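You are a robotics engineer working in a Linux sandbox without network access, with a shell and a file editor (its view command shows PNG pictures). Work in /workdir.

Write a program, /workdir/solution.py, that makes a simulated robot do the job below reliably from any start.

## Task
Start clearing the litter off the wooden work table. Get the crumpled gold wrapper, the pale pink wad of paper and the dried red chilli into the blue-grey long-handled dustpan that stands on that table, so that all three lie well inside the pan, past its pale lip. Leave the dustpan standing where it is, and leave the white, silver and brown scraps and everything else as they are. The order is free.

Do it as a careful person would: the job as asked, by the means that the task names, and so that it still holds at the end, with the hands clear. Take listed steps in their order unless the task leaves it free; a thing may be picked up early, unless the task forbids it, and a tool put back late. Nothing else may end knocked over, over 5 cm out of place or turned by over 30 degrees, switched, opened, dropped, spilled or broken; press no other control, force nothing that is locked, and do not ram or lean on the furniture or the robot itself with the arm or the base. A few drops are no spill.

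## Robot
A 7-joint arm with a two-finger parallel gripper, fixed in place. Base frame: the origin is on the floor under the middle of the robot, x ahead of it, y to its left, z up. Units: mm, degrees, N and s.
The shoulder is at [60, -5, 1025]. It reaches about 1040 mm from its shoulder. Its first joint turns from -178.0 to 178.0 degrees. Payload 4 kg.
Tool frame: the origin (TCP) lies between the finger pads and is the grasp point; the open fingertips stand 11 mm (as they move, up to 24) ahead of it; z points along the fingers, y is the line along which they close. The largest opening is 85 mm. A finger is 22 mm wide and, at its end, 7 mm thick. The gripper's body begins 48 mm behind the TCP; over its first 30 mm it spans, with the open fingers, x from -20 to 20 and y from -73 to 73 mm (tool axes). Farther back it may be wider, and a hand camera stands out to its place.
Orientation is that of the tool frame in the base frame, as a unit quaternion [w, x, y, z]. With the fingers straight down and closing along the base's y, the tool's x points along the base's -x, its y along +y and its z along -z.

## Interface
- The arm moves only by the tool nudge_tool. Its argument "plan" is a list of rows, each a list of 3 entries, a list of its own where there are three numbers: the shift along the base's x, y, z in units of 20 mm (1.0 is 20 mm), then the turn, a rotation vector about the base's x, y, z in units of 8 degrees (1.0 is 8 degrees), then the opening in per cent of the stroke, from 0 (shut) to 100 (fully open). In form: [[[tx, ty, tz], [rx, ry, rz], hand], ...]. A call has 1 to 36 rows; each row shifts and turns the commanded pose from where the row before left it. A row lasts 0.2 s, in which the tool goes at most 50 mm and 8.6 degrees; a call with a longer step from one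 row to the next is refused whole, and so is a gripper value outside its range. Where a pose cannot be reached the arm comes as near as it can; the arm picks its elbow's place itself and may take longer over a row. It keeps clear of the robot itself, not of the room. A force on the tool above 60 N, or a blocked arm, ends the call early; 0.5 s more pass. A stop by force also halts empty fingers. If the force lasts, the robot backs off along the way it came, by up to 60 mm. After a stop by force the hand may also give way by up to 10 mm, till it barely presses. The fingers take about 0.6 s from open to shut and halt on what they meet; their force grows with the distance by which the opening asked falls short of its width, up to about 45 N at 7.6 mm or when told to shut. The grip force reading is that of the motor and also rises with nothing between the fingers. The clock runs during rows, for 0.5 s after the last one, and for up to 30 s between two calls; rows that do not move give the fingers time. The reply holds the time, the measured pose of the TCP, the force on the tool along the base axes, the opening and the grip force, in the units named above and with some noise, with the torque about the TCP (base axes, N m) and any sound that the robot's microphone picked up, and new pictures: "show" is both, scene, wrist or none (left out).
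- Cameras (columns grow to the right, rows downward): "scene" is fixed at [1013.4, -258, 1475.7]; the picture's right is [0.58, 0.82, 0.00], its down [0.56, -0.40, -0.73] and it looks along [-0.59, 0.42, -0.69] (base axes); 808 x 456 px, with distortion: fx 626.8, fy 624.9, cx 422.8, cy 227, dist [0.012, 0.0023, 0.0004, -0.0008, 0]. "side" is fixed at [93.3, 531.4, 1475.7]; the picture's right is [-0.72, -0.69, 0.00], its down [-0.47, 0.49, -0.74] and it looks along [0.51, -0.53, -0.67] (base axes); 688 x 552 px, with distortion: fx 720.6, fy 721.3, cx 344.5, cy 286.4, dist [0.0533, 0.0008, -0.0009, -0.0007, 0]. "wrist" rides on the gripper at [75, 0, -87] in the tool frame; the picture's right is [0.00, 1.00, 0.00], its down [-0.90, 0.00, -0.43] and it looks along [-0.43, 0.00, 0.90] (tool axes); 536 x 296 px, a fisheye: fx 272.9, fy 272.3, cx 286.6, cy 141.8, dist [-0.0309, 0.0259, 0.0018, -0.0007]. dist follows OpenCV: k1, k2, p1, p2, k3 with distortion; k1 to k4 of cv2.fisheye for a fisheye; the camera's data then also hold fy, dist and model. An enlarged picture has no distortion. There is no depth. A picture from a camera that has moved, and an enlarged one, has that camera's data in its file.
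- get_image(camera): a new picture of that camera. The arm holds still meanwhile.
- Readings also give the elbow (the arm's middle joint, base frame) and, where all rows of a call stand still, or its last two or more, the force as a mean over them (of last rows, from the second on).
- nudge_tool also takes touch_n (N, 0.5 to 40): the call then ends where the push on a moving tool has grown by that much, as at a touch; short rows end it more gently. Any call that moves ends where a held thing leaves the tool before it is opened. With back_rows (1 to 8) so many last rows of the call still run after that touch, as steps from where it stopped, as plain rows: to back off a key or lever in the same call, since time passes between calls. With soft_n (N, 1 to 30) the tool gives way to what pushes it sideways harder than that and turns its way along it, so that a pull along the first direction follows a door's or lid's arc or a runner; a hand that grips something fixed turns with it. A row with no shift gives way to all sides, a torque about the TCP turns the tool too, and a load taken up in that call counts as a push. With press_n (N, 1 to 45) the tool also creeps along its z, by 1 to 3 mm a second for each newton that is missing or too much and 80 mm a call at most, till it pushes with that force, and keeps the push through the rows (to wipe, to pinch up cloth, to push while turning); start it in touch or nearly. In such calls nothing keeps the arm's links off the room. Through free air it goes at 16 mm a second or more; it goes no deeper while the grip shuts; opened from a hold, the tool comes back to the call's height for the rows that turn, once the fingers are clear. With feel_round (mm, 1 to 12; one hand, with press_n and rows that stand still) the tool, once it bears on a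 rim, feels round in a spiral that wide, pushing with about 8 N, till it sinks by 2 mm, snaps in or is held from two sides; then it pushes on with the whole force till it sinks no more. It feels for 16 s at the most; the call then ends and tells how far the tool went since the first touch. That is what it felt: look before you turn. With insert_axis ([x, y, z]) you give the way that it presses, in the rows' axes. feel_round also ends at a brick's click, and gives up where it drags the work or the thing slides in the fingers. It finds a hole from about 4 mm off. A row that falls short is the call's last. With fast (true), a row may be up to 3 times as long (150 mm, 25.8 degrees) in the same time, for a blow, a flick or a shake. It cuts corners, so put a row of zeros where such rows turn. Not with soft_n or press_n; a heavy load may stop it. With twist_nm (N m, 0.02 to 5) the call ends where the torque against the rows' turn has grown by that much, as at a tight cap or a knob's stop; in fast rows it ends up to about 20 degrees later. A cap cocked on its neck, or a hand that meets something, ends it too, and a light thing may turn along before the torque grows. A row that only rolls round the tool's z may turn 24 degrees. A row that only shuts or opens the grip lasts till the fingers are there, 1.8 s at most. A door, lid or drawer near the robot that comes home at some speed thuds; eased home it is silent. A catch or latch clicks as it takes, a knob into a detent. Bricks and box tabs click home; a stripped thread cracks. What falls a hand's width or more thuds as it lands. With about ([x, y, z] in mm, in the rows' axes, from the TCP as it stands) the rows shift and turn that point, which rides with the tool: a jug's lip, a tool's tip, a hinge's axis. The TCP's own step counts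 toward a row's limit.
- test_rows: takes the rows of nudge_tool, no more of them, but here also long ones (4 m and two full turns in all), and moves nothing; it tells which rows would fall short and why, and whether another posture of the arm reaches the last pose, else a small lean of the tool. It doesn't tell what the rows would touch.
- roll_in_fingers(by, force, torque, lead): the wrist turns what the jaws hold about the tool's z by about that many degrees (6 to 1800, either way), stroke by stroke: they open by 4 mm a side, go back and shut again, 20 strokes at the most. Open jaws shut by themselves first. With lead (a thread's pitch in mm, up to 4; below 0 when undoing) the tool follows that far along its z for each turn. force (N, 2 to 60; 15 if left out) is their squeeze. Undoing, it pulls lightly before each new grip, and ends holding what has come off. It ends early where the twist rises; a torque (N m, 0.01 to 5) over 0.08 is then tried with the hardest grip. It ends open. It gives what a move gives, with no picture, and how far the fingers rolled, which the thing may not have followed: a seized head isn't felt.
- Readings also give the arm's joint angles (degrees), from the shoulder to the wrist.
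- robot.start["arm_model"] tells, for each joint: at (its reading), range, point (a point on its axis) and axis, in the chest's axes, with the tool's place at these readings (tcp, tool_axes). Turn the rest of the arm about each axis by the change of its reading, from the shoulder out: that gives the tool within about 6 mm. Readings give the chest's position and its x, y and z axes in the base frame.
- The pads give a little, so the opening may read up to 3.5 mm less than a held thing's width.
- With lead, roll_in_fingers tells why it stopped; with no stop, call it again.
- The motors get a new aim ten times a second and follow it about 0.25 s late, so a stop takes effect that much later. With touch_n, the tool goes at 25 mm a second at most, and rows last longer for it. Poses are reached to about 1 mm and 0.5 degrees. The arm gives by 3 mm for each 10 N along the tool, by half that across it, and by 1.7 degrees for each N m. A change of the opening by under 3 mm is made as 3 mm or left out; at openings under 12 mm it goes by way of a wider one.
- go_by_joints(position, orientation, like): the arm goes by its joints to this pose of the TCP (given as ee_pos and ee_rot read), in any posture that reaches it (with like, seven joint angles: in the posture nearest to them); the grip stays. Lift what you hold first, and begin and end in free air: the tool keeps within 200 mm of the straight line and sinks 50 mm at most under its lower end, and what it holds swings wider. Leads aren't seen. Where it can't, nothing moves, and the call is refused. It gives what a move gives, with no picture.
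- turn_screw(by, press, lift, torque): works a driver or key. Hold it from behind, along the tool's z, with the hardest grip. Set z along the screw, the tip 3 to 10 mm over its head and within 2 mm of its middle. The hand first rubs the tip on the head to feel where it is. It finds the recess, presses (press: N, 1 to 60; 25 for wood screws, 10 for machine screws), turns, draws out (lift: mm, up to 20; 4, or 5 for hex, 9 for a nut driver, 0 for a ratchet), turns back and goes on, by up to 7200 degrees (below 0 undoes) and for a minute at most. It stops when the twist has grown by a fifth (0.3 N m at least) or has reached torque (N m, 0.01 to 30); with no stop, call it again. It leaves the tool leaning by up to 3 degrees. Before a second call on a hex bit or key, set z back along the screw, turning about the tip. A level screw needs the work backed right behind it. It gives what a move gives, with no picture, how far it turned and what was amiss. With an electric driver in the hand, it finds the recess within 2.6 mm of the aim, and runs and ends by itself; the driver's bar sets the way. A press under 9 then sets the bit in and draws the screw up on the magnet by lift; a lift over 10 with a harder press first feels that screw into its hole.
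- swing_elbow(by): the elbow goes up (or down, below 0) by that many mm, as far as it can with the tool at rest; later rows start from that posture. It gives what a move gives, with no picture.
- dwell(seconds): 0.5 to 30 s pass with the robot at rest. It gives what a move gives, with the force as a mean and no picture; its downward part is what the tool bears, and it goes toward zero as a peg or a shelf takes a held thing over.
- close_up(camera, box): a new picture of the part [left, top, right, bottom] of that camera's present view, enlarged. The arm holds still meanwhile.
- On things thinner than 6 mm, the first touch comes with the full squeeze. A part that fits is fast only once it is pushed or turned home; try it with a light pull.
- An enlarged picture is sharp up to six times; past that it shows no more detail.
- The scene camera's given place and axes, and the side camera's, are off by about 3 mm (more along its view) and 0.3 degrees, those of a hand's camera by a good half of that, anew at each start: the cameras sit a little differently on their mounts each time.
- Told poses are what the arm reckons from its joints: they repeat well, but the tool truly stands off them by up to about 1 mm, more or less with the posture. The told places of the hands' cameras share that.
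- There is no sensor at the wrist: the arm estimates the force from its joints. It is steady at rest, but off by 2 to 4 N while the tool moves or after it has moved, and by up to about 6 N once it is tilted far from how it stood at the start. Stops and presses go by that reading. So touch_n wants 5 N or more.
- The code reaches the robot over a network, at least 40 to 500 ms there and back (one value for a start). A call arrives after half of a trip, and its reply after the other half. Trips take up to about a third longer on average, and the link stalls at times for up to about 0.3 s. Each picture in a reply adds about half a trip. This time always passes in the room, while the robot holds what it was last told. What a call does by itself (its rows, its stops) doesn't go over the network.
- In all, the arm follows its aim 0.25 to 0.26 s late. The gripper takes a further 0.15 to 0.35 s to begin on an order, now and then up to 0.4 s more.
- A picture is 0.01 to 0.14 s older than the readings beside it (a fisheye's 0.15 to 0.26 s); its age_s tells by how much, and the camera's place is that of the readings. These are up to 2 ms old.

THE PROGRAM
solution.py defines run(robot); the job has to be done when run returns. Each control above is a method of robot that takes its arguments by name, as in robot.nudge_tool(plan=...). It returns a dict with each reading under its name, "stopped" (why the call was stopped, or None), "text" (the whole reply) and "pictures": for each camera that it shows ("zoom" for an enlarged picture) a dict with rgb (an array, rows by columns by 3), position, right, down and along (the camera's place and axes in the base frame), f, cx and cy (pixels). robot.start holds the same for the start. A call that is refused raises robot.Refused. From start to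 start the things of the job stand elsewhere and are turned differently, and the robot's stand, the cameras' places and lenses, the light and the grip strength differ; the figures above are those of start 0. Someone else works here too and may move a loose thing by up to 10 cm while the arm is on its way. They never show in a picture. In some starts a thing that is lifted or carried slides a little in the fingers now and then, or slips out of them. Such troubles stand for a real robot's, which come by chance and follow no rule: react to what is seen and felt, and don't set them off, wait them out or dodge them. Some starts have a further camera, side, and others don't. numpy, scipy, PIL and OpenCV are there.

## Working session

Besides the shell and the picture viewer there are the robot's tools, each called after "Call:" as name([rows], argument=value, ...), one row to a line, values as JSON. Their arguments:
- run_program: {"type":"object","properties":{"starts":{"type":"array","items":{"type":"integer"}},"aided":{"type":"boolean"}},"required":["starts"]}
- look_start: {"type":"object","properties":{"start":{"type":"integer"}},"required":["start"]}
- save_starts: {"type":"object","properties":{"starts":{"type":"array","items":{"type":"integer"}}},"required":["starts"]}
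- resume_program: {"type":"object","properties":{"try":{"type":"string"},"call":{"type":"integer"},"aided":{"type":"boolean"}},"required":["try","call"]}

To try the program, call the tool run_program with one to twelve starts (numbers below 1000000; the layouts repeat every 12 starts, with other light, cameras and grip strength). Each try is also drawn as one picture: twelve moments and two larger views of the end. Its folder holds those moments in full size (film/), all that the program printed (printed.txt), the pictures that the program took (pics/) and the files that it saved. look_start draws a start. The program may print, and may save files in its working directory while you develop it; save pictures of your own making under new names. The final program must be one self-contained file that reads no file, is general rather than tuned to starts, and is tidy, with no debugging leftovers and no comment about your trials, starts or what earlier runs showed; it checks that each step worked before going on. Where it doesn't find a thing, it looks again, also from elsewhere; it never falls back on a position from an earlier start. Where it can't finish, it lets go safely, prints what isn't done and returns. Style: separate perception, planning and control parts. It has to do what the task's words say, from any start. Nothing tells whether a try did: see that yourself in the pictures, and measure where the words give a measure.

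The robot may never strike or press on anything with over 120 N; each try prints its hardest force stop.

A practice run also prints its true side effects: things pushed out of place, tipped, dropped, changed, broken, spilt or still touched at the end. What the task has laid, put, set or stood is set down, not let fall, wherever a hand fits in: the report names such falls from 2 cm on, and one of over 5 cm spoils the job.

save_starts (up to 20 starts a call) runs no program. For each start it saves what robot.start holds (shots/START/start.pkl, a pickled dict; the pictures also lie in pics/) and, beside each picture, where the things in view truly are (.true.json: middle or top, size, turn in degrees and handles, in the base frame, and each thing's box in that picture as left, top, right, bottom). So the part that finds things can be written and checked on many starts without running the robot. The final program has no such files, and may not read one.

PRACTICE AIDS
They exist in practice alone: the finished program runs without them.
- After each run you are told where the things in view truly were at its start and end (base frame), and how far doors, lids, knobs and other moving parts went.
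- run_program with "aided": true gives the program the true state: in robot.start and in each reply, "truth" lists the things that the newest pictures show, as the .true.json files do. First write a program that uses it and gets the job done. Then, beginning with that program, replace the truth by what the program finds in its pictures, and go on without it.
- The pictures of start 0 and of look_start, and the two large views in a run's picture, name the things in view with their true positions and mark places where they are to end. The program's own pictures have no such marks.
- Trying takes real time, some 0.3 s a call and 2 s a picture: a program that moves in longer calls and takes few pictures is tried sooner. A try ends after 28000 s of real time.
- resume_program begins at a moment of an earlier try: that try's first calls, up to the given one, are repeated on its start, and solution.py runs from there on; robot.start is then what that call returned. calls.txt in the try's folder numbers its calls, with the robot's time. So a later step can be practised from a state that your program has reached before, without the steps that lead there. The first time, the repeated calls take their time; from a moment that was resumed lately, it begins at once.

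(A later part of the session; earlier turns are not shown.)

```bash
cd /workdir && sed -n 1,520p solution.py
```

```text
"""Picks the gold wrapper, the pink wad and the red chilli off the table and sets them down in the dustpan.

Parts: shapes and kinematics, perception, planning, control.
Units are mm and degrees, in the base frame unless said otherwise.

A pose is [x, y, z, heading, lean_x, lean_y]: the TCP, the compass direction of the tool's x (the
camera's side), and the angle and direction by which the wrist leans away from above the TCP.
Bodies are modelled as sets of balls, rows of [x, y, z, radius].
"""
from dataclasses import dataclass, replace
from itertools import permutations

import cv2
import numpy as np
from scipy.optimize import minimize
from scipy.spatial import cKDTree
from scipy.spatial.transform import Rotation


# ======================================================================================
# Shapes and kinematics
# ======================================================================================

@dataclass(frozen=True)
class Hold:
    """A way to hold a piece of litter."""
    angle: float        # from its length to the line along which the fingers close
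    leeway: float       # how far that angle may well be off
    width: float        # the opening of the fingers when they are shut on it
    squeeze: float      # they are told to shut by at least this much more
    free_width: float   # an opening in which it can't stay hooked


@dataclass(frozen=True)
class Kind:
    """A piece of litter."""
    name: str
    height: float
    length: float       # of its coloured part, seen from above
    width: float
    hue: tuple          # see View
    holds: tuple        # in the order in which they are tried


CHILLI = Kind("dried red chilli", 12, 72, 12, (0.6, 0.3), (Hold(90, 8, 13, 9, 32),))
WAD = Kind("pink wad", 26, 44, 34, (-0.09, 0.39), (Hold(90, 20, 21, 9, 54),))
# The wrapper is a wedge, so it is squeezed gently: end to end, or across where it lies upside down.
WRAPPER = Kind("gold wrapper", 24, 60, 40, (-0.13, -0.08), (Hold(15, 6, 60, 2.5, 78), Hold(85, 5, 36, 2.5, 62)))
LITTER = (CHILLI, WRAPPER, WAD)
STALK = 35          # the chilli's dark stalk reaches this far past its red body

STROKE = 85.0       # widest opening of the fingers
WRIST_BACK = 309.5  # from the TCP back to the wrist joint
UP = np.array([0.0, 0.0, 1.0])


def direction(degrees):
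    """Level unit vectors in these compass directions."""
    angle = np.radians(degrees)
    return np.stack([np.cos(angle), np.sin(angle)], -1)


def bearing(vector):
    return np.degrees(np.arctan2(vector[..., 1], vector[..., 0]))


def wrap(degrees):
    return (degrees + 180) % 360 - 180


def norm(vectors):
    return np.linalg.norm(vectors, axis=-1)


def excess(value, limit=0.0):
    return np.maximum(value - limit, 0.0)


def grid(*axes):
    """All combinations of the values on these axes, one to a row."""
    return np.stack(np.meshgrid(*axes, indexing="ij"), -1).reshape(-1, len(axes)).astype(float)


def join(*columns):
    """Stacks arrays side by side along their last axis; a plain number fills a column."""
    shape = np.broadcast_shapes(*(np.shape(c)[:-1] for c in columns))
    return np.concatenate([np.broadcast_to(c, shape + (np.shape(c)[-1:] or (1,))) for c in columns], -1)


def ball_gaps(balls, others):
    """The gap from each of the balls to the nearest of the others."""
    gaps = np.full(balls.shape[:-1], np.inf)
    for other in others:
        gaps = np.minimum(gaps, norm(balls[..., :3] - other[:3]) - other[3])
    return gaps - balls[..., 3]


def lowest(balls):
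    return (balls[..., 2] - balls[..., 3]).min(-1)


def tool_axes(poses):
    """The tool's x, y and z at these poses, as the columns of matrices."""
    flat = np.reshape(poses, (-1, 6))
    x = join(direction(flat[:, 3]), 0)
    upright = np.stack([x, np.cross(-UP, x), np.broadcast_to(-UP, x.shape)], -1)
    lean = Rotation.from_rotvec(join(-flat[:, 5:6], flat[:, 4:5], 0), degrees=True).as_matrix()
    return (lean @ upright).reshape(np.shape(poses)[:-1] + (3, 3))


def backed_off(poses, distance):
    """The poses drawn back along the fingers."""
    return poses - join(distance * tool_axes(poses)[..., 2], 0, 0, 0)


def raised(poses, distance):
    return poses + np.multiply.outer(distance, [0, 0, 1, 0, 0, 0])


def from_tool(poses, balls):
    """Where balls that ride on the tool are at these poses."""
    return join(poses[..., None, :3] + balls[:, :3] @ np.swapaxes(tool_axes(poses), -1, -2), balls[:, 3:])


def to_tool(pose, balls):
    return join((balls[:, :3] - pose[:3]) @ tool_axes(pose), balls[:, 3:])


def finger_reach(opening):
    """How far the fingertips stand ahead of the TCP."""
    return np.interp(opening, [17, 30, 42, 59, 72, STROKE], [24, 23.1, 22, 18.6, 15.2, 10.5])


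def fingertips(opening):
    """The corners of the fingertips in the tool frame, as small balls."""
    return np.array([[x, side * (opening / 2 + y), finger_reach(opening) - 1.5, 1.5]
                     for side in (-1, 1) for x in (-9.5, 9.5) for y in (1.5, 5.5)])


def closing_fingertips(opening, width):
    """All the places that the fingertips pass while they shut on a thing of this width."""
    return np.concatenate([fingertips(between) for between in np.linspace(width, opening, 3)])


def hand_balls(opening):
    """The fingers, the gripper's body, its cameras and the last link, in the tool frame."""
    half, tip = opening / 2, finger_reach(opening)
    finger = [(x, half + 3.5, tip - back, 7) for x in (-6, 6) for back in (7, 19)]
    finger += [(0, half + 7, tip - 32, 14), (0, half + 13, tip - 46, 19),
               (0, 36 + 0.42 * half, tip - 65, 20), (0, 42 + 0.28 * half, -68, 20)]
    body = [(0, 0, -72, 32), (0, 0, -105, 43), (0, 0, -145, 45), (0, 0, -185, 45), (0, 0, -225, 45),
            (0, 0, -265, 50), (52, 0, -105, 17), (81, 0, -100, 22), (-45, 0, -106, 30),
            (58, -30, -150, 22), (58, 0, -152, 24), (58, 30, -150, 22)]
    return np.array(finger + [(x, -y, z, r) for x, y, z, r in finger] + body, float)


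class Arm:
    """The arm's kinematics, built from the model that the robot gives of itself."""

    def __init__(self, start):
        model = start["arm_model"]
        axes, origin = np.array(start["chest axes"]), np.array(start["chest position"])
        self.zero = np.array(model["at"])
        self.limits = np.array(model["range"])
        self.points = np.array(model["point"]) @ axes + origin
        self.axes = np.array(model["axis"]) @ axes
        self.axes /= norm(self.axes)[:, None]
        self.tcp = np.array(model["tcp"]) @ axes + origin
        self.tool = (np.array(model["tool_axes"]) @ axes).T
        self.shoulder = np.array([*self.points[0, :2], self.points[1, 2]])
        self.upper = norm(self.points[3] - self.points[1])
        self.fore = norm(self.points[5] - self.points[3])

    def forward(self, joints):
        """The TCP, the tool's axes, and a point and the direction of each joint's axis."""
        turns = Rotation.from_rotvec(self.axes * (joints - self.zero)[:, None], degrees=True).as_matrix()
        turn, shift, points, axes = np.eye(3), np.zeros(3), [], []
        for point, axis, own in zip(self.points, self.axes, turns):
            points.append(turn @ point + shift)
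            axes.append(turn @ axis)
            turn, shift = turn @ own, turn @ (point - own @ point) + shift
        return turn @ self.tcp + shift, turn @ self.tool, np.array(points), np.array(axes)

    def track(self, joints, path):
        """The joint angles and elbow places that the arm takes along a path, by least joint motion."""
        angles, elbows = [], []
        for position, wanted in zip(path[:, :3], tool_axes(path)):
            for _ in range(2):
                tcp, tool, points, axes = self.forward(joints)
                error = np.r_[(position - tcp) / 1000, Rotation.from_matrix(wanted @ tool.T).as_rotvec()]
                jacobian = np.r_[np.cross(axes, tcp - points).T / 1000, axes.T]
                step = jacobian.T @ np.linalg.solve(jacobian @ jacobian.T + 1e-5 * np.eye(6), error)
                joints = joints + np.degrees(step)
            angles.append(joints)
            elbows.append(points[3])
        return np.array(angles), np.array(elbows)

    def upright_elbow(self, wrists):
        """Where the elbow is when it stands straight above the line from shoulder to wrist."""
        span = norm(wrists - self.shoulder)[..., None]
        along = (wrists - self.shoulder) / span
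        across = UP - along * along[..., 2:]
        foot = (span ** 2 + self.upper ** 2 - self.fore ** 2) / (2 * span)
        rise = np.sqrt(excess(self.upper ** 2 - foot ** 2))
        return self.shoulder + along * foot + across / norm(across)[..., None] * rise

    def link_balls(self, elbows, wrists):
        """The upper arm and the forearm."""
        elbows, wrists = elbows[..., None, :], wrists[..., None, :]
        upper = self.shoulder + np.linspace(0, 1, 9)[:, None] * (elbows - self.shoulder)
        fore = elbows + np.linspace(0, 1, 8)[1:, None] * (wrists - elbows)
        radii = np.array([62, 56, 52, 50, 50, 50, 52, 58, 64, 58, 52, 46, 46, 48, 52, 58], float)
        return join(np.concatenate([upper, fore], -2), radii[:, None])

    def facing(self, poses):
        """The compass direction in which the arm stretches out to these poses."""
        return bearing(wrist_of(poses) - self.shoulder)


def wrist_of(poses):
    return backed_off(poses, WRIST_BACK)[..., :3]


@dataclass(frozen=True)
class Pan:
    """The dustpan's place. Its own frame: origin on the table under the label, x across, y inward."""
    x: float
    y: float
    table: float
    yaw: float

    FLOOR = 3           # height of its floor over the table
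    HALF_WIDTH = 135
    LIP_FRONT = -128.5
    LIP_BACK = -96
    BACK = 140

    def to_base(self, rows):
        """Points or balls, from the pan's frame to the base frame."""
        level = rows[..., :1] * direction(self.yaw) + rows[..., 1:2] * direction(self.yaw + 90)
        return join(level + (self.x, self.y), rows[..., 2:3] + self.table, rows[..., 3:])

    def local(self, points):
        offset = points[..., :2] - (self.x, self.y)
        return np.stack([offset @ direction(self.yaw), offset @ direction(self.yaw + 90)], -1)

    def covers(self, points, margin=0.0):
        x, y = np.moveaxis(self.local(points), -1, 0)
        return (abs(x) < self.HALF_WIDTH + margin) & (y > self.LIP_FRONT - margin) & (y < self.BACK + margin)

    def ground(self, point):
        """The height of what lies under this point: the pan's floor or the table."""
        return self.table + self.FLOOR * float(self.covers(point, -10))

    def depth_inside(self, balls):
        """How far the outermost of these balls lies within the flat floor behind the lip."""
        x, y = np.moveaxis(self.local(balls), -1, 0)
        return (np.minimum(110 - abs(x), -self.LIP_BACK - abs(y)) - balls[..., 3]).min(-1)

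    def rim(self):
        """Balls along the top edge of the side walls, the back wall and its comb."""
        corners = np.array([[132, -112, 12], [132, -50, 53], [132, 0, 76], [130, 50, 92], [126, 95, 101],
                            [105, 122, 106], [60, 122, 110], [0, 122, 112]], float)
        side = np.concatenate([np.linspace(a, b, 7) for a, b in zip(corners, corners[1:])])
        radii = np.interp(side[:, 1], [60, 122], [4, 16])
        side = join(side - UP * excess(radii, 4)[:, None], radii[:, None])
        return self.to_base(np.r_[side, side * (-1, 1, 1, 1)])

    def walls(self):
        """Balls that fill the walls from the rim down."""
        rim = self.rim()[::2]
        layers = [join(rim[:, :2], self.table + share * (rim[:, 2:3] - self.table), 14)
                  for share in (0.1, 0.3, 0.5, 0.7, 0.95)]
        return np.concatenate(layers)

    def handle(self):
        """Balls along the long handle, which leans back a little and ends in a bent grip."""
        z = np.arange(0, 890, 15.0)
        y = np.interp(z, [0, 100, 740, 886], [106, 108, 133, 180])
        radii = np.interp(z, [110, 130, 700, 800], [16, 12, 13, 45])
        return self.to_base(np.stack([0 * z, y, z, radii], -1))

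    def distance_to(self, other):
        """The farthest that any corner of the pan lies from the same corner of the other."""
        corners = grid([-self.HALF_WIDTH, self.HALF_WIDTH], [self.LIP_FRONT, self.BACK], [0])
        return norm((self.to_base(corners) - other.to_base(corners))[:, :2]).max()


@dataclass(frozen=True)
class State:
    """What the robot's readings say of the arm."""
    pose: np.ndarray
    joints: np.ndarray
    elbow: np.ndarray
    opening: float
    grip_force: float

    @staticmethod
    def read(reply, arm):
        w, x, y, z = reply["ee_rot"]
        axes = Rotation.from_quat([x, y, z, w]).as_matrix()
        back = -axes[:, 2]
        lean = direction(bearing(back)) * np.degrees(np.arccos(np.clip(back[2], -1, 1)))
        pose = np.r_[reply["ee_pos"], 0, lean]
        own_x = axes[:, 0] @ tool_axes(pose)
        joints = np.array(reply["joint angles"], float)
        # Headings aren't wrapped: they count along with the last joint, which can't turn all round.
        expected = arm.facing(pose) + joints[6]
        pose[3] = expected + wrap(-bearing(own_x) - expected)
        return State(pose, joints, np.array(reply["elbow"], float), reply["gripper_width"], reply["gripper_force"])

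    def balls(self, arm):
        return np.r_[from_tool(self.pose, hand_balls(self.opening)),
                     arm.link_balls(self.elbow, wrist_of(self.pose))]


# ======================================================================================
# Perception
# ======================================================================================

@dataclass(frozen=True)
class Patch:
    """A square of a level plane, cut into cells: rows run along y, columns along x."""
    x: float
    y: float
    half: float
    cell: float

    @property
    def size(self):
        return int(2 * self.half / self.cell) + 1

    def place(self, rows, columns):
        return np.stack([columns, rows], -1) * self.cell + (self.x - self.half, self.y - self.half)

    def index(self, points):
        cells = np.rint((points[..., :2] - (self.x - self.half, self.y - self.half)) / self.cell)
        cells = np.clip(cells, 0, self.size - 1).astype(int)
        return cells[..., 1], cells[..., 0]

    def points(self, z):
        return join(self.place(*np.indices((self.size, self.size))), z)

    def disc(self, radius):
        return cv2.getStructuringElement(cv2.MORPH_ELLIPSE, (2 * int(round(radius / self.cell)) + 1,) * 2)

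    def opened(self, mask, radius):
        return cv2.morphologyEx(mask.astype(np.uint8), cv2.MORPH_OPEN, self.disc(radius)) > 0

    def closed(self, mask, radius):
        return cv2.morphologyEx(mask.astype(np.uint8), cv2.MORPH_CLOSE, self.disc(radius)) > 0

    def distance(self, mask):
        """Each cell's distance from the mask."""
        return np.minimum(cv2.distanceTransform((~mask).astype(np.uint8), cv2.DIST_L2, 5), 1e4) * self.cell

    def depth(self, mask):
        """How far within the mask each cell lies; below 0 outside it."""
        return self.distance(~mask) - self.distance(mask)

    def ring(self, mask, near, far):
        distance = self.distance(mask)
        return (distance > near) & (distance < far)


def workspace(cell):
    return Patch(300, 0, 1000, cell)


def project(camera, points):
    """The pixels at which a camera sees these points, and whether they fall within its picture."""
    offset = points - camera["position"]
    x, y, z = offset @ camera["right"], offset @ camera["down"], offset @ camera["along"]
    k = camera["dist"]
    if camera["model"] == "fisheye":
        radius = np.hypot(x, y) + 1e-9
        angle = np.minimum(np.arctan2(radius, z), 1.5)
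        scale = angle * np.polyval([k[3], k[2], k[1], k[0], 1], angle ** 2) / radius
        x, y, ahead = x * scale, y * scale, angle < 1.05
    else:
        x, y = x / np.maximum(z, 1), y / np.maximum(z, 1)
        square = x * x + y * y
        scale = np.polyval([k[4], k[1], k[0], 1], np.minimum(square, 2))
        x, y, ahead = (x * scale + 2 * k[2] * x * y + k[3] * (square + 2 * x * x),
                       y * scale + 2 * k[3] * x * y + k[2] * (square + 2 * y * y), (z > 1) & (square < 2))
    column, row = camera["f"] * x + camera["cx"], camera["fy"] * y + camera["cy"]
    height, width = camera["rgb"].shape[:2]
    return column, row, ahead & (column > 1) & (column < width - 2) & (row > 1) & (row < height - 2)


def hidden(eye, points, balls):
    """Whether any of the balls stands in the line of sight from the eye to each point."""
    rays = (points - eye).astype(np.float32)
    lengths = norm(rays)
    rays /= lengths[..., None]
    covered = np.zeros(lengths.shape, bool)
    for ball in balls:
        offset = (ball[:3] - eye).astype(np.float32)
        square = float(offset @ offset - ball[3] ** 2)
        if square > 0:
            along = rays @ offset
            covered |= (along > square ** 0.5) & (along < lengths)
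    return covered


class View:
    """A picture whose colours are told relative to the table's wood, which cancels light and cast.

    The channels are redness log(R/G), blueness log(B/G) and brightness log(G), all 0 on the wood.
    """

    def __init__(self, picture, robot_balls):
        self.camera = picture
        self.eye = np.array(picture["position"], float)
        self.robot_balls = robot_balls + (0, 0, 0, 3)
        red, green, blue = np.moveaxis(np.log(cv2.GaussianBlur(np.float32(picture["rgb"]), (0, 0), 0.8) + 4), -1, 0)
        colours = np.stack([red - green, blue - green, green], -1)
        orange = colours[(abs(colours[..., 0] - 0.22) < 0.22) & (abs(colours[..., 1] + 0.38) < 0.24) & (green > 3.4)]
        self.colours = colours - np.median(orange, 0) if len(orange) > 500 else np.full_like(colours, 9)

    def sample(self, points):
        """The colours at these points, and whether the points fall within the picture."""
        column, row, inside = project(self.camera, np.reshape(points, (-1,) + points.shape[-2:]))
        colours = cv2.remap(self.colours, np.float32(column), np.float32(row), cv2.INTER_LINEAR)
        return colours.reshape(points.shape), inside.reshape(points.shape[:-1])

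    def in_sight(self, points, screens=()):
        """Whether these points are in sight past the robot and other screens."""
        return ~hidden(self.eye, points, [*self.robot_balls, *screens])

    def look(self, points, screens=()):
        """The colours at these points, and whether they are in the picture and in sight."""
        colours, seen = self.sample(points)
        seen[seen] = self.in_sight(points[seen], screens)
        return colours, seen


WOOD_HUE = (0.0, 0.0)
GREY_HUE = (-0.28, 0.39)    # of the pan, and of anything white


def hue_distance(colours, hue, blue_weight=1.0):
    return np.hypot(colours[..., 0] - hue[0], blue_weight * (colours[..., 1] - hue[1]))


def shaded(hue, colours, start, span, change):
    """The hue at these brightnesses: from a given darkness on, the room's bluer light takes over."""
    shade = np.clip((-colours[..., 2] - start) / span, 0, 1)
    return hue[0] + shade * change[0], hue[1] + shade * change[1]


def is_wood(colours):
    slack = np.clip(-0.064 * colours[..., 2], 0, 0.064)
    return hue_distance(colours, shaded(WOOD_HUE, colours, 0, 1, (-0.04, 0.11))) < 0.11 + slack


def is_grey(colours):
    return hue_distance(colours, shaded(GREY_HUE, colours, 0.2, 0.4, (-0.06, 0.06))) < 0.12


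def off_pink(colours):
    return hue_distance(colours, WAD.hue, blue_weight=0.6)


def has_colour_of(kind, colours):
    redness, blueness = colours[..., 0], colours[..., 1]
    if kind is CHILLI:
        return (redness > 0.3) & (blueness > -0.1)
    if kind is WRAPPER:
        return (abs(redness + 0.05) < 0.25) & (redness + 0.7 * blueness < -0.085) & ((redness < -0.06) | (blueness < -0.2))
    return (redness + 0.7 * blueness > 0.095) & (off_pink(colours) < 0.125)


# ----- the dustpan -----

PAN_PATTERN = [  # left, right, front, back, brightness against the wood; later rows lie on top
    (-135, 135, Pan.LIP_FRONT, Pan.LIP_BACK, 0.5),
    (-135, 135, Pan.LIP_BACK, Pan.BACK, -0.32),
    (-53, 53, -18, 19, -0.9),
    (-48, -23, -11, 13, 0.45),
    (-17, 45, -13, 1, 0.5),
]


def pan_pattern(local, blur):
    """The brightness and the greyness expected at points of the pan's frame."""
    def within(value, low, high):
        return 0.5 * (np.tanh((value - low) / blur) - np.tanh((value - high) / blur))

    brightness, greyness = np.zeros(local.shape[:-1]), np.zeros(local.shape[:-1])
    for left, right, front, back, level in PAN_PATTERN:
        share = within(local[..., 0], left, right) * within(local[..., 1], front, back)
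        brightness += share * (level - brightness)
        greyness += share * (1 - greyness)
    return brightness, greyness


def on_pan_pattern(local):
    """The parts of the pattern that the walls don't hide: the floor, the lip and the wood before it."""
    x, y = abs(local[..., 0]), local[..., 1]
    return ((x < 90) & (y > -150) & (y < 50)) | ((x < 155) & (y > -150) & (y < -114))


def pan_outline():
    """Points just within the pan's outline, in its own frame. From no side does wood show at them."""
    rim = Pan(0, 0, 0, 0).rim()[::2, :3] * (0.96, 0.96, 0.92)
    return np.r_[rim, join(rim[:, :2], Pan.FLOOR), grid(np.arange(-128, 129, 16), [Pan.LIP_FRONT + 6], [Pan.FLOOR])]


def pan_features(colours):
    return np.clip(colours[..., 2], -1, 0.8), np.clip(colours[..., 1] / 0.35, 0, 1) * (colours[..., 0] < 0.1)


def search_pan(view, table):
    """The place at which the pan's pattern best matches a view, if the table has this height."""
    area, stencil = workspace(8), Patch(0, 0, 216, 8)
    colours, seen = view.look(area.points(table + Pan.FLOOR))
    grey = is_grey(colours) & seen
    pale, wood = grey & (colours[..., 2] > 0.15), is_wood(colours) & seen
    maps = np.float32([pale, grey & ~pale, wood])
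```

```bash
cd /workdir && sed -n 520,1040p solution.py
```

```text
    maps = np.float32([pale, grey & ~pale, wood])
    best, found = -1.0, None
    for yaw in range(0, 360, 9):
        local = Pan(0, 0, table, yaw).local(stencil.points(0))
        brightness, greyness = pan_pattern(local, 1)
        used, front = on_pan_pattern(local), local[..., 1] < Pan.LIP_BACK
        light, dark = used & (brightness > 0.3), used & (brightness < -0.2)
        weights = [(light & front) / (light & front).sum() + 0.7 * (light & ~front) / (light & ~front).sum(),
                   dark / dark.sum(), (used & (greyness < 0.1)) / (used & (greyness < 0.1)).sum()]
        parts = [cv2.filter2D(m, -1, np.float32(w), borderType=cv2.BORDER_CONSTANT) for m, w in zip(maps, weights)]
        score = parts[0] * (parts[1] + 0.1) * (parts[2] + 0.1)
        if score.max() > best:
            best = score.max()
            found = Pan(*area.place(*np.unravel_index(score.argmax(), score.shape)), table, yaw)
    return found


def fit_pan(view, guess, free_height=False):
    """Refines a guess of the pan's place. Gives the pan and how well its pattern matches (0 to 1)."""
    local = grid(np.arange(-154, 155, 4), np.arange(-149, 50, 3), [Pan.FLOOR])
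    local, outline = local[on_pan_pattern(local)], pan_outline()
    on_label = np.all(abs(local[:, :2]) < (60, 25), 1)

    def moved(pan, step):
        return Pan(pan.x + step[0], pan.y + step[1], pan.table + sum(step[3:]), pan.yaw + step[2] / 2)

    def mismatch(step, pan, points, edge, brightness, greyness):
        bright, grey = pan_features(view.sample(moved(pan, step).to_base(np.r_[points, edge]))[0])
        count = len(points)
        return (np.sum(excess(0.3 - grey[count:])) / len(outline)
                - 0.7 * correlation(bright[:count], brightness) - 0.3 * correlation(grey[:count], greyness))

    pan, match = guess, 0.0
    for blur in (9, 3):
        colours, seen = view.look(pan.to_base(local))
        if seen.mean() < 0.7 or seen[on_label].mean() < 0.7:
            return guess, 0.0
        seen &= ~np.any([has_colour_of(kind, colours) for kind in LITTER], 0)
        edge = outline[view.look(pan.to_base(outline))[1]]
        simplex = np.eye(5, 4, -1) * blur if free_height else np.eye(4, 3, -1) * blur
        result = minimize(mismatch, simplex[0], (pan, local[seen], edge, *pan_pattern(local[seen], blur)),
                          "Nelder-Mead", options={"initial_simplex": simplex, "xatol": 0.2, "fatol": 1e-3})
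        pan, match = moved(pan, result.x), -result.fun
    return pan, match


def correlation(a, b):
    a, b = a - a.mean(), b - b.mean()
    return float(a @ b / (norm(a) * norm(b) + 1e-6))


PAN_MATCH = 0.8     # a pattern that matches at least this well is the pan
TABLE_HEIGHTS = (750, 850, 650)     # first guesses that span the heights of work tables


def find_pan(views, table=None):
    """Searches the views for the pan, and for the table's height unless that is given."""
    for height in TABLE_HEIGHTS if table is None else [table]:
        for view in views:
            pan, match = fit_pan(view, search_pan(view, height), free_height=table is None)
            if match > PAN_MATCH and abs(pan.table - height) < 100:
                return pan
    return None


# ----- the litter -----

@dataclass(frozen=True)
class Sighting:
    """A piece of litter as one view shows it."""
    kind: Kind
    centre: np.ndarray  # its middle, at half its height
    axis: float         # compass direction of its length
    cells: np.ndarray   # the level places that its coloured part covers
    balls: np.ndarray
    quality: float      # 1 for a blob of just the right size, shape and surroundings

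    def moved_to(self, centre):
        shift = centre - self.centre
        return replace(self, centre=centre, cells=self.cells + shift[:2], balls=self.balls + join(shift, 0))


def litter_balls(kind, centre, axis, cells):
    """Balls that fill a piece of litter; the chilli's stalk is allowed for at both ends."""
    radius = kind.height / 2
    if kind is CHILLI:
        offsets = np.linspace(-1, 1, 11)[:, None] * direction(axis) * (kind.length / 2 + STALK - radius)
    else:
        rays = direction(axis + np.arange(0, 360, 45))
        extent = np.percentile((cells - centre[:2]) @ rays.T, 99, axis=0)
        offsets = np.r_[rays * excess(extent, radius)[:, None], [[0, 0]]]
    return join(centre[:2] + offsets, centre[2], radius)


def blobs(area, mask, least, most):
    """The connected parts of a mask, cleared of specks and cracks, that cover so many square mm."""
    mask = area.closed(area.opened(area.closed(mask, 3), 2), 5)
    count, labels, stats, _ = cv2.connectedComponentsWithStats(mask.astype(np.uint8))
    return [labels == i for i in range(1, count) if least < stats[i, cv2.CC_STAT_AREA] * area.cell ** 2 < most]


def find_litter(view, kind, pan, area):
    """All blobs within the area that could be this piece of litter, the likeliest first."""
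    points = area.points(pan.ground(np.array([area.x, area.y])) + kind.height / 2)
    colours, seen = view.sample(points)
    mask = has_colour_of(kind, colours) & seen
    seen &= area.distance(area.opened(mask, 2)) < 20
    seen[seen] = view.in_sight(points[seen], np.r_[pan.handle(), pan.walls() - (0, 0, 6, 4)])
    mask &= seen
    usual = 0.72 * kind.length * kind.width
    # In shade the varnish has a pinkish sheen, which is less blue than the wad next to it.
    masks = [mask & (colours[..., 1] > least) for least in (0.23, 0.28, 0.33, 0.38)] if kind is WAD else [mask]
    found = []
    for blob in (blob for mask in masks for blob in blobs(area, mask, 0.2 * usual, 3.5 * usual)):
        cells, ring = points[blob][:, :2], area.ring(blob, 3, 11)
        centre = points[blob].mean(0)
        spreads, axes = np.linalg.eigh(np.cov(cells.T))
        quality = (likeness(len(cells) * area.cell ** 2, usual, 0.8) * likeness(4 * spreads[1] ** 0.5, kind.length, 0.45)
                   * colour_likeness(kind, colours[blob], colours[ring & seen], pan.covers(centre))
                   * (0.5 + 0.5 * seen[ring].mean()))
        if quality > 0.2:
            axis = float(bearing(axes[:, 1]))
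            found.append(Sighting(kind, centre, axis, cells, litter_balls(kind, centre, axis, cells), quality))
    found.sort(key=lambda sighting: -sighting.quality)
    return [one for i, one in enumerate(found) if all(norm(one.centre - other.centre) > 30 for other in found[:i])]


def likeness(value, usual, spread):
    return float(np.exp(-0.5 * (np.log(value / usual) / spread) ** 2))


def colour_likeness(kind, inside, around, in_pan):
    """How much a blob looks like this piece on the table or in the pan, not a sheen or something beyond."""
    if len(around) < 10:
        return 0.0
    colour = np.median(inside, 0)
    contrast = hue_distance(np.array(kind.hue), GREY_HUE if in_pan else WOOD_HUE)
    like = (np.interp(np.median(hue_distance(around, colour)) / contrast, [0.3, 0.6], [0, 1])
            * np.interp(np.mean(is_wood(around) | is_grey(around)), [0, 0.5], [0, 1]))
    if kind is WAD:
        # White and silver scraps are less red, black things are darker, and a flat scrap has no creases.
        light, dark = np.percentile(inside[:, 2], [85, 30])
        like *= (np.interp(off_pink(colour), [0.065, 0.115], [1, 0]) * np.interp(light, [-1.9, -1.5], [0, 1])
                 * np.interp(light - dark, [0.06, 0.15], [0, 1]))
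    return float(like)


def table_outline(bare):
    """The table top: the convex outline of the largest stretch of bare wood."""
    contours, _ = cv2.findContours(bare.astype(np.uint8), cv2.RETR_EXTERNAL, cv2.CHAIN_APPROX_SIMPLE)
    outline = np.zeros(bare.shape, np.uint8)
    if contours:
        cv2.fillConvexPoly(outline, cv2.convexHull(max(contours, key=cv2.contourArea)), 1)
    return outline > 0


def find_neighbours(view, sighting, pan):
    """Small balls on whatever else lies round a piece of litter, where the fingers shouldn't land."""
    area = Patch(*sighting.centre[:2], 90, 2)
    points = area.points(sighting.centre[2] - sighting.kind.height / 4)
    colours, seen = view.look(points)
    own = np.zeros(seen.shape, bool)
    own[area.index(sighting.cells)] = True
    ground = is_wood(colours) | (is_grey(colours) & pan.covers(points))
    other = seen & ~ground & (colours[..., 2] > -1) & (area.distance(own) > 7)
    other = area.opened(other & table_outline(area.opened(ground & seen, 4)), 2)
    other[1::2], other[:, 1::2] = False, False
    return join(points[other], 2)


ELBOW_ROOM = 620    # the free room round the robot
OVERHANG = 120      # a big thing may stand out this far over wood that shows bare


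class TableMap:
    """Where the table is bare and where something covers it, gathered from all views so far."""

    def __init__(self):
        self.area = workspace(5)
        self.bare = np.zeros((self.area.size,) * 2, bool)
        self.covered = self.bare.copy()

    def add(self, view, pan):
        colours, seen = view.look(self.area.points(pan.table), np.r_[pan.handle(), pan.walls()] + (0, 0, 0, 6))
        wood = is_wood(colours)
        self.bare |= self.area.opened(seen & wood & (colours[..., 2] > -0.5), 12)
        self.covered |= seen & ~wood

    def top(self, pan):
        return table_outline(self.bare | pan.covers(self.area.points(0)))

    def tall_things(self, pan, robot):
        """Where something tall may be: on or near big covered stretches, and beyond the table as seen.

        The room next to the robot, and between it and the table, counts as free.
        """
        points, top = self.area.points(0), self.top(pan)
        in_pan = pan.covers(points, 15)
        big = self.area.opened(self.covered & ~self.bare & top & ~in_pan, 42)
        free = table_outline(top | (norm(points[..., :2] - robot[:2]) < ELBOW_ROOM)) & ~big
        return (~free | (self.area.distance(~free & self.covered) < OVERHANG)) & ~in_pan


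# ======================================================================================
# Planning
# ======================================================================================

HOVER = 75          # the hand looks at a piece from this far back along the fingers
APPROACH = 40       # the last straight stretch into the pan
CARRY_HEIGHT = 42   # just clears the scraps on the table
TALL = 330          # big and unknown things are taken to be this tall
LEANS = np.array([lean for lean in grid(np.arange(-30, 31, 5), np.arange(-30, 31, 5)) if norm(lean) < 33])
GRASP_LEANS = grid(np.arange(-30, 31, 5), [-20, -14, -9, -5, -2, 0, 2, 5, 9, 14, 20])   # along the tool's x and y


def ramp(value, free, scale, limit=np.inf):
    """A cost that is 0 up to free, 1 at free + scale, and infinite past the limit."""
    return np.where(value > limit, np.inf, (excess(value, free) / scale) ** 2)


class World:
    """What the arm has to keep clear of: the pan's walls and handle, and wherever tall things may be."""

    def __init__(self, arm, pan, table_map):
        self.arm, self.pan, self.area = arm, pan, table_map.area
        self.handle = pan.handle()
        self.within_table = self.area.depth(table_map.top(pan))
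        self.to_tall = -self.area.depth(table_map.tall_things(pan, arm.shoulder))
        rim = pan.rim()
        self.walls = []
        for top in pan.table + np.arange(25, 130, 12):
            mask = np.zeros(self.within_table.shape, np.uint8)
            for ball in rim[rim[:, 2] + rim[:, 3] > top - 12]:
                row, column = self.area.index(ball)
                cv2.circle(mask, (int(column), int(row)), int(round(ball[3] / self.area.cell)), 1, -1)
            self.walls.append((top, self.area.distance(mask > 0)))

    def lift(self, balls, margin, layers):
        """How far each set of balls must rise to clear these layers of obstacles by the margin."""
        index, reach = self.area.index(balls), balls[..., 3] + margin
        needed = np.zeros(balls.shape[:-2])
        for top, distance in layers:
            overlap = reach ** 2 - excess(distance[index]) ** 2
            rise = np.where(overlap > 0, top + np.sqrt(excess(overlap)) - balls[..., 2], 0)
            needed = np.maximum(needed, rise.max(-1))
        return needed

    def tall_gap(self, balls):
        above = balls[..., 2] - balls[..., 3] > self.pan.table + TALL
        return np.where(above, np.inf, self.to_tall[self.area.index(balls)] - balls[..., 3]).min(-1)

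    def handle_gap(self, balls):
        x, y, radius = (np.interp(balls[..., 2], self.handle[:, 2], self.handle[:, i]) for i in (0, 1, 3))
        return (np.hypot(balls[..., 0] - x, balls[..., 1] - y) - radius - balls[..., 3]).min(-1)

    def arm_cost(self, poses, headroom=0):
        """How awkward the poses are for the arm's links, which may have to rise by the headroom."""
        wrists = wrist_of(poses)
        elbows = self.arm.upright_elbow(wrists)
        span = norm(wrists - self.arm.shoulder)
        stretch = np.maximum(span, norm(wrists + UP * headroom - self.arm.shoulder))
        outward = np.sum((elbows - self.arm.shoulder)[..., :2] * direction(self.arm.facing(poses)), -1)
        gap = self.handle_gap(self.arm.link_balls(elbows, wrists))
        return (ramp(stretch, 690, 18, 724) + ramp(-span, -300, 25, -258) + ramp(-outward, -90, 30, -35)
                + ramp(-gap, -55, 14, -20))

    def hand_cost(self, poses, body):
        """How awkward the poses are for the last joint, and how near the hand comes to things."""
        balls = from_tool(poses, body)
        near_walls = sum(weight * (self.lift(balls, margin, self.walls) > 0)
                         for margin, weight in ((24, 0.7), (16, 2), (10, 6), (5, 1000)))
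        return (ramp(abs(poses[..., 3] - self.arm.facing(poses)), 100, 30, 152)
                + ramp(-self.handle_gap(balls), -40, 12, -12) + np.where(near_walls < 1000, near_walls, np.inf)
                + ramp(-self.tall_gap(balls), -10, 8, 50))


def turn_cost(poses, state):
    return abs(poses[..., 3] - state.pose[3]) / 200


def best_first(poses, costs, count):
    """The cheapest feasible poses, skipping any that is much like a cheaper one."""
    chosen = []
    for i in np.argsort(costs)[:400]:
        if np.isfinite(costs[i]) and len(chosen) < count and all(
                norm((poses[i] - poses[j]) * (1, 1, 1, 0.7, 3, 3)) > 25 for j in chosen):
            chosen.append(i)
    return chosen


# ----- grasps -----

@dataclass(frozen=True)
class Grasp:
    pose: np.ndarray
    opening: float      # of the fingers on the way down
    hold: Hold
    cost: float


def choose_hold(holds, angle):
    """The hold that best suits fingers that close at this angle to a piece's length, and its cost."""
    costs = [min(ramp(abs(wrap(2 * (angle - hold.angle))) / 2, 0, hold.leeway) + 14 * rank, 40)
             for rank, hold in enumerate(holds)]
    return holds[np.argmin(costs)], min(costs)


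def pinch(sighting, sides, hold):
    """The middle and the width of what lies between fingers with these level x and y axes."""
    along, across = sides @ (sighting.cells - sighting.centre[:2]).T
    between = abs(along) <= max(16, abs(along).min())
    along, across = along[between], across[between]
    low, high = np.percentile(across, [0.5, 99.5])
    # Held end to end, it bears on the pads with its outermost points only.
    aside = (along[across < low + 3].mean() + along[across > high - 3].mean()) / 2 if hold.angle < 45 else 0
    return sighting.centre + join((aside, (low + high) / 2) @ sides, 0), max(high - low, hold.width)


def plan_grasps(world, state, sighting, neighbours, holds):
    """Ways to take a piece with both fingertips down at the table, the best first."""
    ground = world.pan.ground(sighting.centre)
    facing = bearing(sighting.centre - world.arm.shoulder)
    others = cKDTree(neighbours[:, :2]) if neighbours is not None and len(neighbours) else None
    options = []
    for angle in holds[0].angle + np.arange(-180, 180, 10):
        hold, hold_cost = choose_hold(holds, angle)
        heading = facing + wrap(sighting.axis + angle + 90 - facing)
        sides = direction([heading, heading + 90])
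        middle, width = pinch(sighting, sides, hold)
        leans = GRASP_LEANS @ sides
        poses = join(middle, heading, leans)
        sinking = (lowest(from_tool(poses, fingertips(hold.width))) - ground) / np.cos(np.radians(norm(leans)))
        poses = backed_off(poses, -sinking[:, None])
        uneven = width * abs(np.sin(np.radians(GRASP_LEANS[:, 1])))
        shared = (hold_cost + world.arm_cost(poses, HOVER) + turn_cost(poses, state) + ramp(norm(leans), 0, 10)
                  + ramp(uneven, 0, 1.5) + width / 10 + ramp(width, 68, 4))
        for slack, narrowness in ((30, 0), (16, 1.5)):
            opening = min(width + slack, STROKE)
            tips = from_tool(poses, closing_fingertips(opening, hold.width))
            placed = backed_off(poses, excess(ground - lowest(tips))[:, None])
            off_table = -world.within_table[world.area.index(tips)].min(-1)
            costs = (shared + narrowness + world.hand_cost(placed, hand_balls(opening))
                     + np.minimum(ramp(off_table, -5, 12), 4))
            if others is not None:
                costs += ramp(-others.query(tips[..., :2])[0].min(-1), -14, 5)
            options += [Grasp(pose, opening, hold, cost) for pose, cost in zip(placed, costs)]
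    chosen = best_first(np.array([g.pose for g in options]), np.array([g.cost for g in options]), 4)
    return [options[i] for i in chosen]


# ----- places in the pan -----

def plan_drops(world, state, load, opening, lying, to_come):
    """Poses that set the load down deep in the pan, beside what lies there, with room for what is to come.

    The fingers have room to open that wide there.
    """
    pan = world.pan
    spots = pan.to_base(grid(np.arange(-72, 73, 12), np.arange(-48, 49, 12), [pan.FLOOR + 20]))
    leaning = join(spots[:, None], 0, LEANS[None])
    arm_costs = world.arm_cost(leaning, 70) + ramp(norm(LEANS), 0, 14)
    easiest = np.argsort(arm_costs, 1)[:, :5]
    rows = np.arange(len(spots))[:, None]
    poses, costs = leaning[rows, easiest].reshape(-1, 6), arm_costs[rows, easiest].ravel()
    poses, costs = poses[np.isfinite(costs)], costs[np.isfinite(costs)]
    turns = np.arange(-150, 151, 15)
    facing = bearing(np.array([pan.x, pan.y]) - world.arm.shoulder[:2])
    poses = (poses[:, None] + np.multiply.outer(facing + turns, [0, 0, 0, 1, 0, 0])).reshape(-1, 6)
    costs = np.repeat(costs, len(turns))

    floor = pan.table + pan.FLOOR
    poses = raised(poses, floor - lowest(from_tool(poses, np.r_[load, fingertips(state.opening)])))
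    piece = from_tool(poses, load)
    fall = (piece[..., 2] - piece[..., 3]).mean(-1) - floor
    costs = costs + ramp(-pan.depth_inside(piece), -32, 10, -10) + ramp(fall, 2, 5) + turn_cost(poses, state)
    opened = hand_balls(opening)
    if len(lying):
        low_parts = np.r_[load, opened[opened[:, 2] > -15]]
        costs += np.minimum(ramp(-ball_gaps(from_tool(poses, low_parts), lying).min(-1), -14, 5), 30)
    keep = np.argsort(costs)[:2500]
    poses, costs, piece = poses[keep], costs[keep], piece[keep]
    body = np.r_[load, opened]
    costs += np.maximum(world.hand_cost(poses, body), world.hand_cost(backed_off(poses, APPROACH), body))

    keep = np.argsort(costs)[:400]
    poses, costs, piece = poses[keep], costs[keep], piece[keep]
    spot_costs = np.minimum(arm_costs.min(1), 30) + ramp(-pan.depth_inside(join(spots[:, None], 28)), -32, 10)
    costs += [room_cost(spots, spot_costs, np.r_[lying, balls], to_come) for balls in piece]
    return poses[best_first(poses, costs, 6)]


def room_cost(spots, spot_costs, lying, count):
    """The cost of the best spots that are left for so many more pieces."""
    if count == 0:
        return 0.0
    costs = spot_costs + ramp(-ball_gaps(join(spots, 28), lying), -14, 6)
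    if count == 1:
        return costs.min()
    return (costs[:, None] + costs + ramp(-norm(spots[:, None] - spots), -70, 6)).min()


# ----- places to look from -----

def plan_looks(world, state, mount, points, heights):
    """Poses at these heights over the table from which the hand's camera sees the points, the best first."""
    steps = np.arange(-360, 361, 60)
    offsets = grid(steps, steps, heights, np.arange(-135, 136, 30))
    places = offsets + (*points.mean(0)[:2], world.pan.table, 0)
    places[:, 3] += bearing(places - join(world.arm.shoulder, 0))
    leans = np.r_[[[0, 0]], 18 * direction(np.arange(0, 360, 60))]
    poses = join(places[:, None], leans[None]).reshape(-1, 6)
    eyes = from_tool(poses, join(mount["position"][None], 0))[:, 0, :3]
    rays = points.mean(0) - eyes
    costs = (world.arm_cost(poses) + ramp(np.degrees(np.arccos(-rays[:, 2] / norm(rays))), 10, 15, 55)
             + ramp(norm(poses[:, 4:]), 0, 25) + 2 * turn_cost(poses, state)
             + norm(poses[:, :3] - state.pose[:3]) / 300)
    poses, costs, eyes = (values[np.isfinite(costs)] for values in (poses, costs, eyes))
    body = hand_balls(STROKE)
    balls = np.concatenate([from_tool(poses, body), world.arm.link_balls(
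        world.arm.upright_elbow(wrist_of(poses)), wrist_of(poses))], 1)
    in_tool = (points - poses[:, None, :3]) @ tool_axes(poses)
    seen = project(mount, in_tool)[2] & ~hidden(mount["position"], in_tool, body + (0, 0, 0, 3))
    costs += (world.hand_cost(poses, body) + ramp(-world.handle_gap(balls), -90, 20)
              + ramp(-world.tall_gap(balls), -30, 20, -10) + 40 * (1 - seen.mean(1)))
    keep = np.argsort(costs)[:60]
    screens = np.r_[world.pan.walls(), world.handle]
    costs = costs[keep] + [20 * hidden(eye, points, screens).mean() for eye in eyes[keep]]
    return poses[keep][best_first(poses[keep], costs, 5)]


def search_places(world, state):
    """Places that cover the free part of the table within reach, in an order that starts near the hand."""
    places = join(grid(np.arange(-200, 1000, 250), np.arange(-875, 900, 250)), world.pan.table)
    index = world.area.index(places)
    places = places[(world.within_table[index] > -100) & (world.to_tall[index] > -60)
                    & (norm(places - world.arm.shoulder) < 900)]
    return places[np.argsort(norm(places - state.pose[:3]))]


# ----- routes -----

def spread(corners, count):
    """So many evenly spaced points along a line of corners, and its length."""
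    stations = np.r_[0, np.cumsum(norm(np.diff(corners, axis=0)) + 1e-6)]
    wanted = np.linspace(0, stations[-1], count)
    return np.stack([np.interp(wanted, stations, column) for column in corners.T], -1), stations[-1]


def sweep(start, goal, vias, pace, count):
    """Poses along a level line through the via points; a pace under 1 turns the hand early."""
    places, length = spread(np.array([start[:2], *vias, goal[:2]]), count)
    share = np.linspace(0, 1, count)[:, None]
    turned = np.clip(share / pace if pace < 1 else 1 - (1 - share) * pace, 0, 1)
    return join(places, start[2] + share * (goal[2] - start[2]), start[3:] + turned * (goal[3:] - start[3:])), length


def clear_of_obstacles(world, paths, lengths, body, height):
    """The paths, raised no more than is needed to pass over the scraps, the walls and tall things."""
    balls = from_tool(paths, body)
    over_table = excess(world.pan.table + height - lowest(balls))
    # A path may come as near to tall things as its ends are.
    slack = excess(20 - world.tall_gap(balls[0, [0, -1]]).min())
    lifts = np.maximum(over_table, world.lift(balls, 14, [*world.walls, (world.pan.table + TALL, world.to_tall + slack)]))
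    stations = np.linspace(0, 1, paths.shape[1]) * np.asarray(lengths)[:, None]
    apart = excess(abs(stations[:, :, None] - stations[:, None, :]), 12)
    heights = ((paths[..., 2] + lifts)[:, None, :] - apart).max(-1)
    return raised(paths, np.where(lifts.max(1, keepdims=True) > 0, heights - paths[..., 2], 0))


def is_safe(world, state, path, body):
    """Follows the path with the arm's model: no joint comes to its end and no link near the handle."""
    arm = world.arm
    joints, elbows = arm.track(state.joints, path)
    room = np.minimum(joints - arm.limits[:, 0], arm.limits[:, 1] - joints)
    gaps = world.handle_gap(np.concatenate([from_tool(path, body), arm.link_balls(elbows, wrist_of(path))], 1))
    missed = norm(arm.forward(joints[-1])[0] - path[-1, :3])
    return bool(np.all(room >= np.minimum(room[0] - 1, 3)) and gaps.min() >= min(gaps[0] - 2, 14) and missed < 3)


def densified(corners, step=12):
    """The path with poses at most a step apart, a degree counting as 3 mm."""
    legs = [np.linspace(a, b, int(norm((b - a) * (1, 1, 1, 3, 3, 3)) / step) + 2)[1:]
            for a, b in zip(corners, corners[1:])]
    return np.concatenate([corners[:1], *legs])


def plan_route(world, state, goal, opening, load=(), onward=None):
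    """A path to the goal that goes round the handle and over the rest; a load stays low over the table.

    With onward, the straight move from the goal on to that pose must be possible too.
    """
    body = np.array([*hand_balls(max(opening, state.opening)), *hand_balls(min(opening, state.opening))[:4], *load])
    height = CARRY_HEIGHT if len(load) else CARRY_HEIGHT + 15
    ring = np.concatenate([world.handle[0, :2] + radius * direction(world.pan.yaw + np.arange(0, 360, 30))
                           for radius in (200, 310)])
    out = norm(ring - world.arm.shoulder[:2])
    ring = ring[(out > 300) & (out < 800) & (world.within_table[world.area.index(ring)] > 30)]
    tiers = ([()], [(), *zip(ring)], list(permutations(ring, 2)))
    for tier, good_enough in zip(tiers, (1.0, 25.0, np.inf)):
        ways = [(vias, pace) for vias in tier for pace in (1, 0.5, 2)]
        if not ways:
            continue
        paths, lengths = (np.array(v) for v in zip(*(sweep(state.pose, goal, *way, 28) for way in ways)))
        lifted = clear_of_obstacles(world, paths, lengths, body, height)
        balls = from_tool(lifted, body)
        awkward = np.minimum(world.arm_cost(lifted) + ramp(-world.handle_gap(balls), -50, 12), 60)
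        too_high = (excess(lowest(balls), world.pan.table + height + 8) / 400 if len(load)
                    else excess(lifted[..., 2] - paths[..., 2], height) / 15000)
        costs = (excess(awkward.max(1) - awkward[:, [0, -1]].max(1)) + too_high.mean(1) * lengths
                 + (lengths - norm(goal[:2] - state.pose[:2])) / 150 + [0.1 * (pace != 1) for _, pace in ways])
        for i in np.argsort(costs)[:6]:
            if costs[i] < good_enough:
                path, length = sweep(state.pose, goal, *ways[i], 90)
                path = clear_of_obstacles(world, path[None], [length], body, height)[0]
                path = np.array([state.pose, *path, goal])
                if is_safe(world, state, densified(path if onward is None else np.r_[path, [onward]]), body):
                    return path
    return None


# ======================================================================================
```

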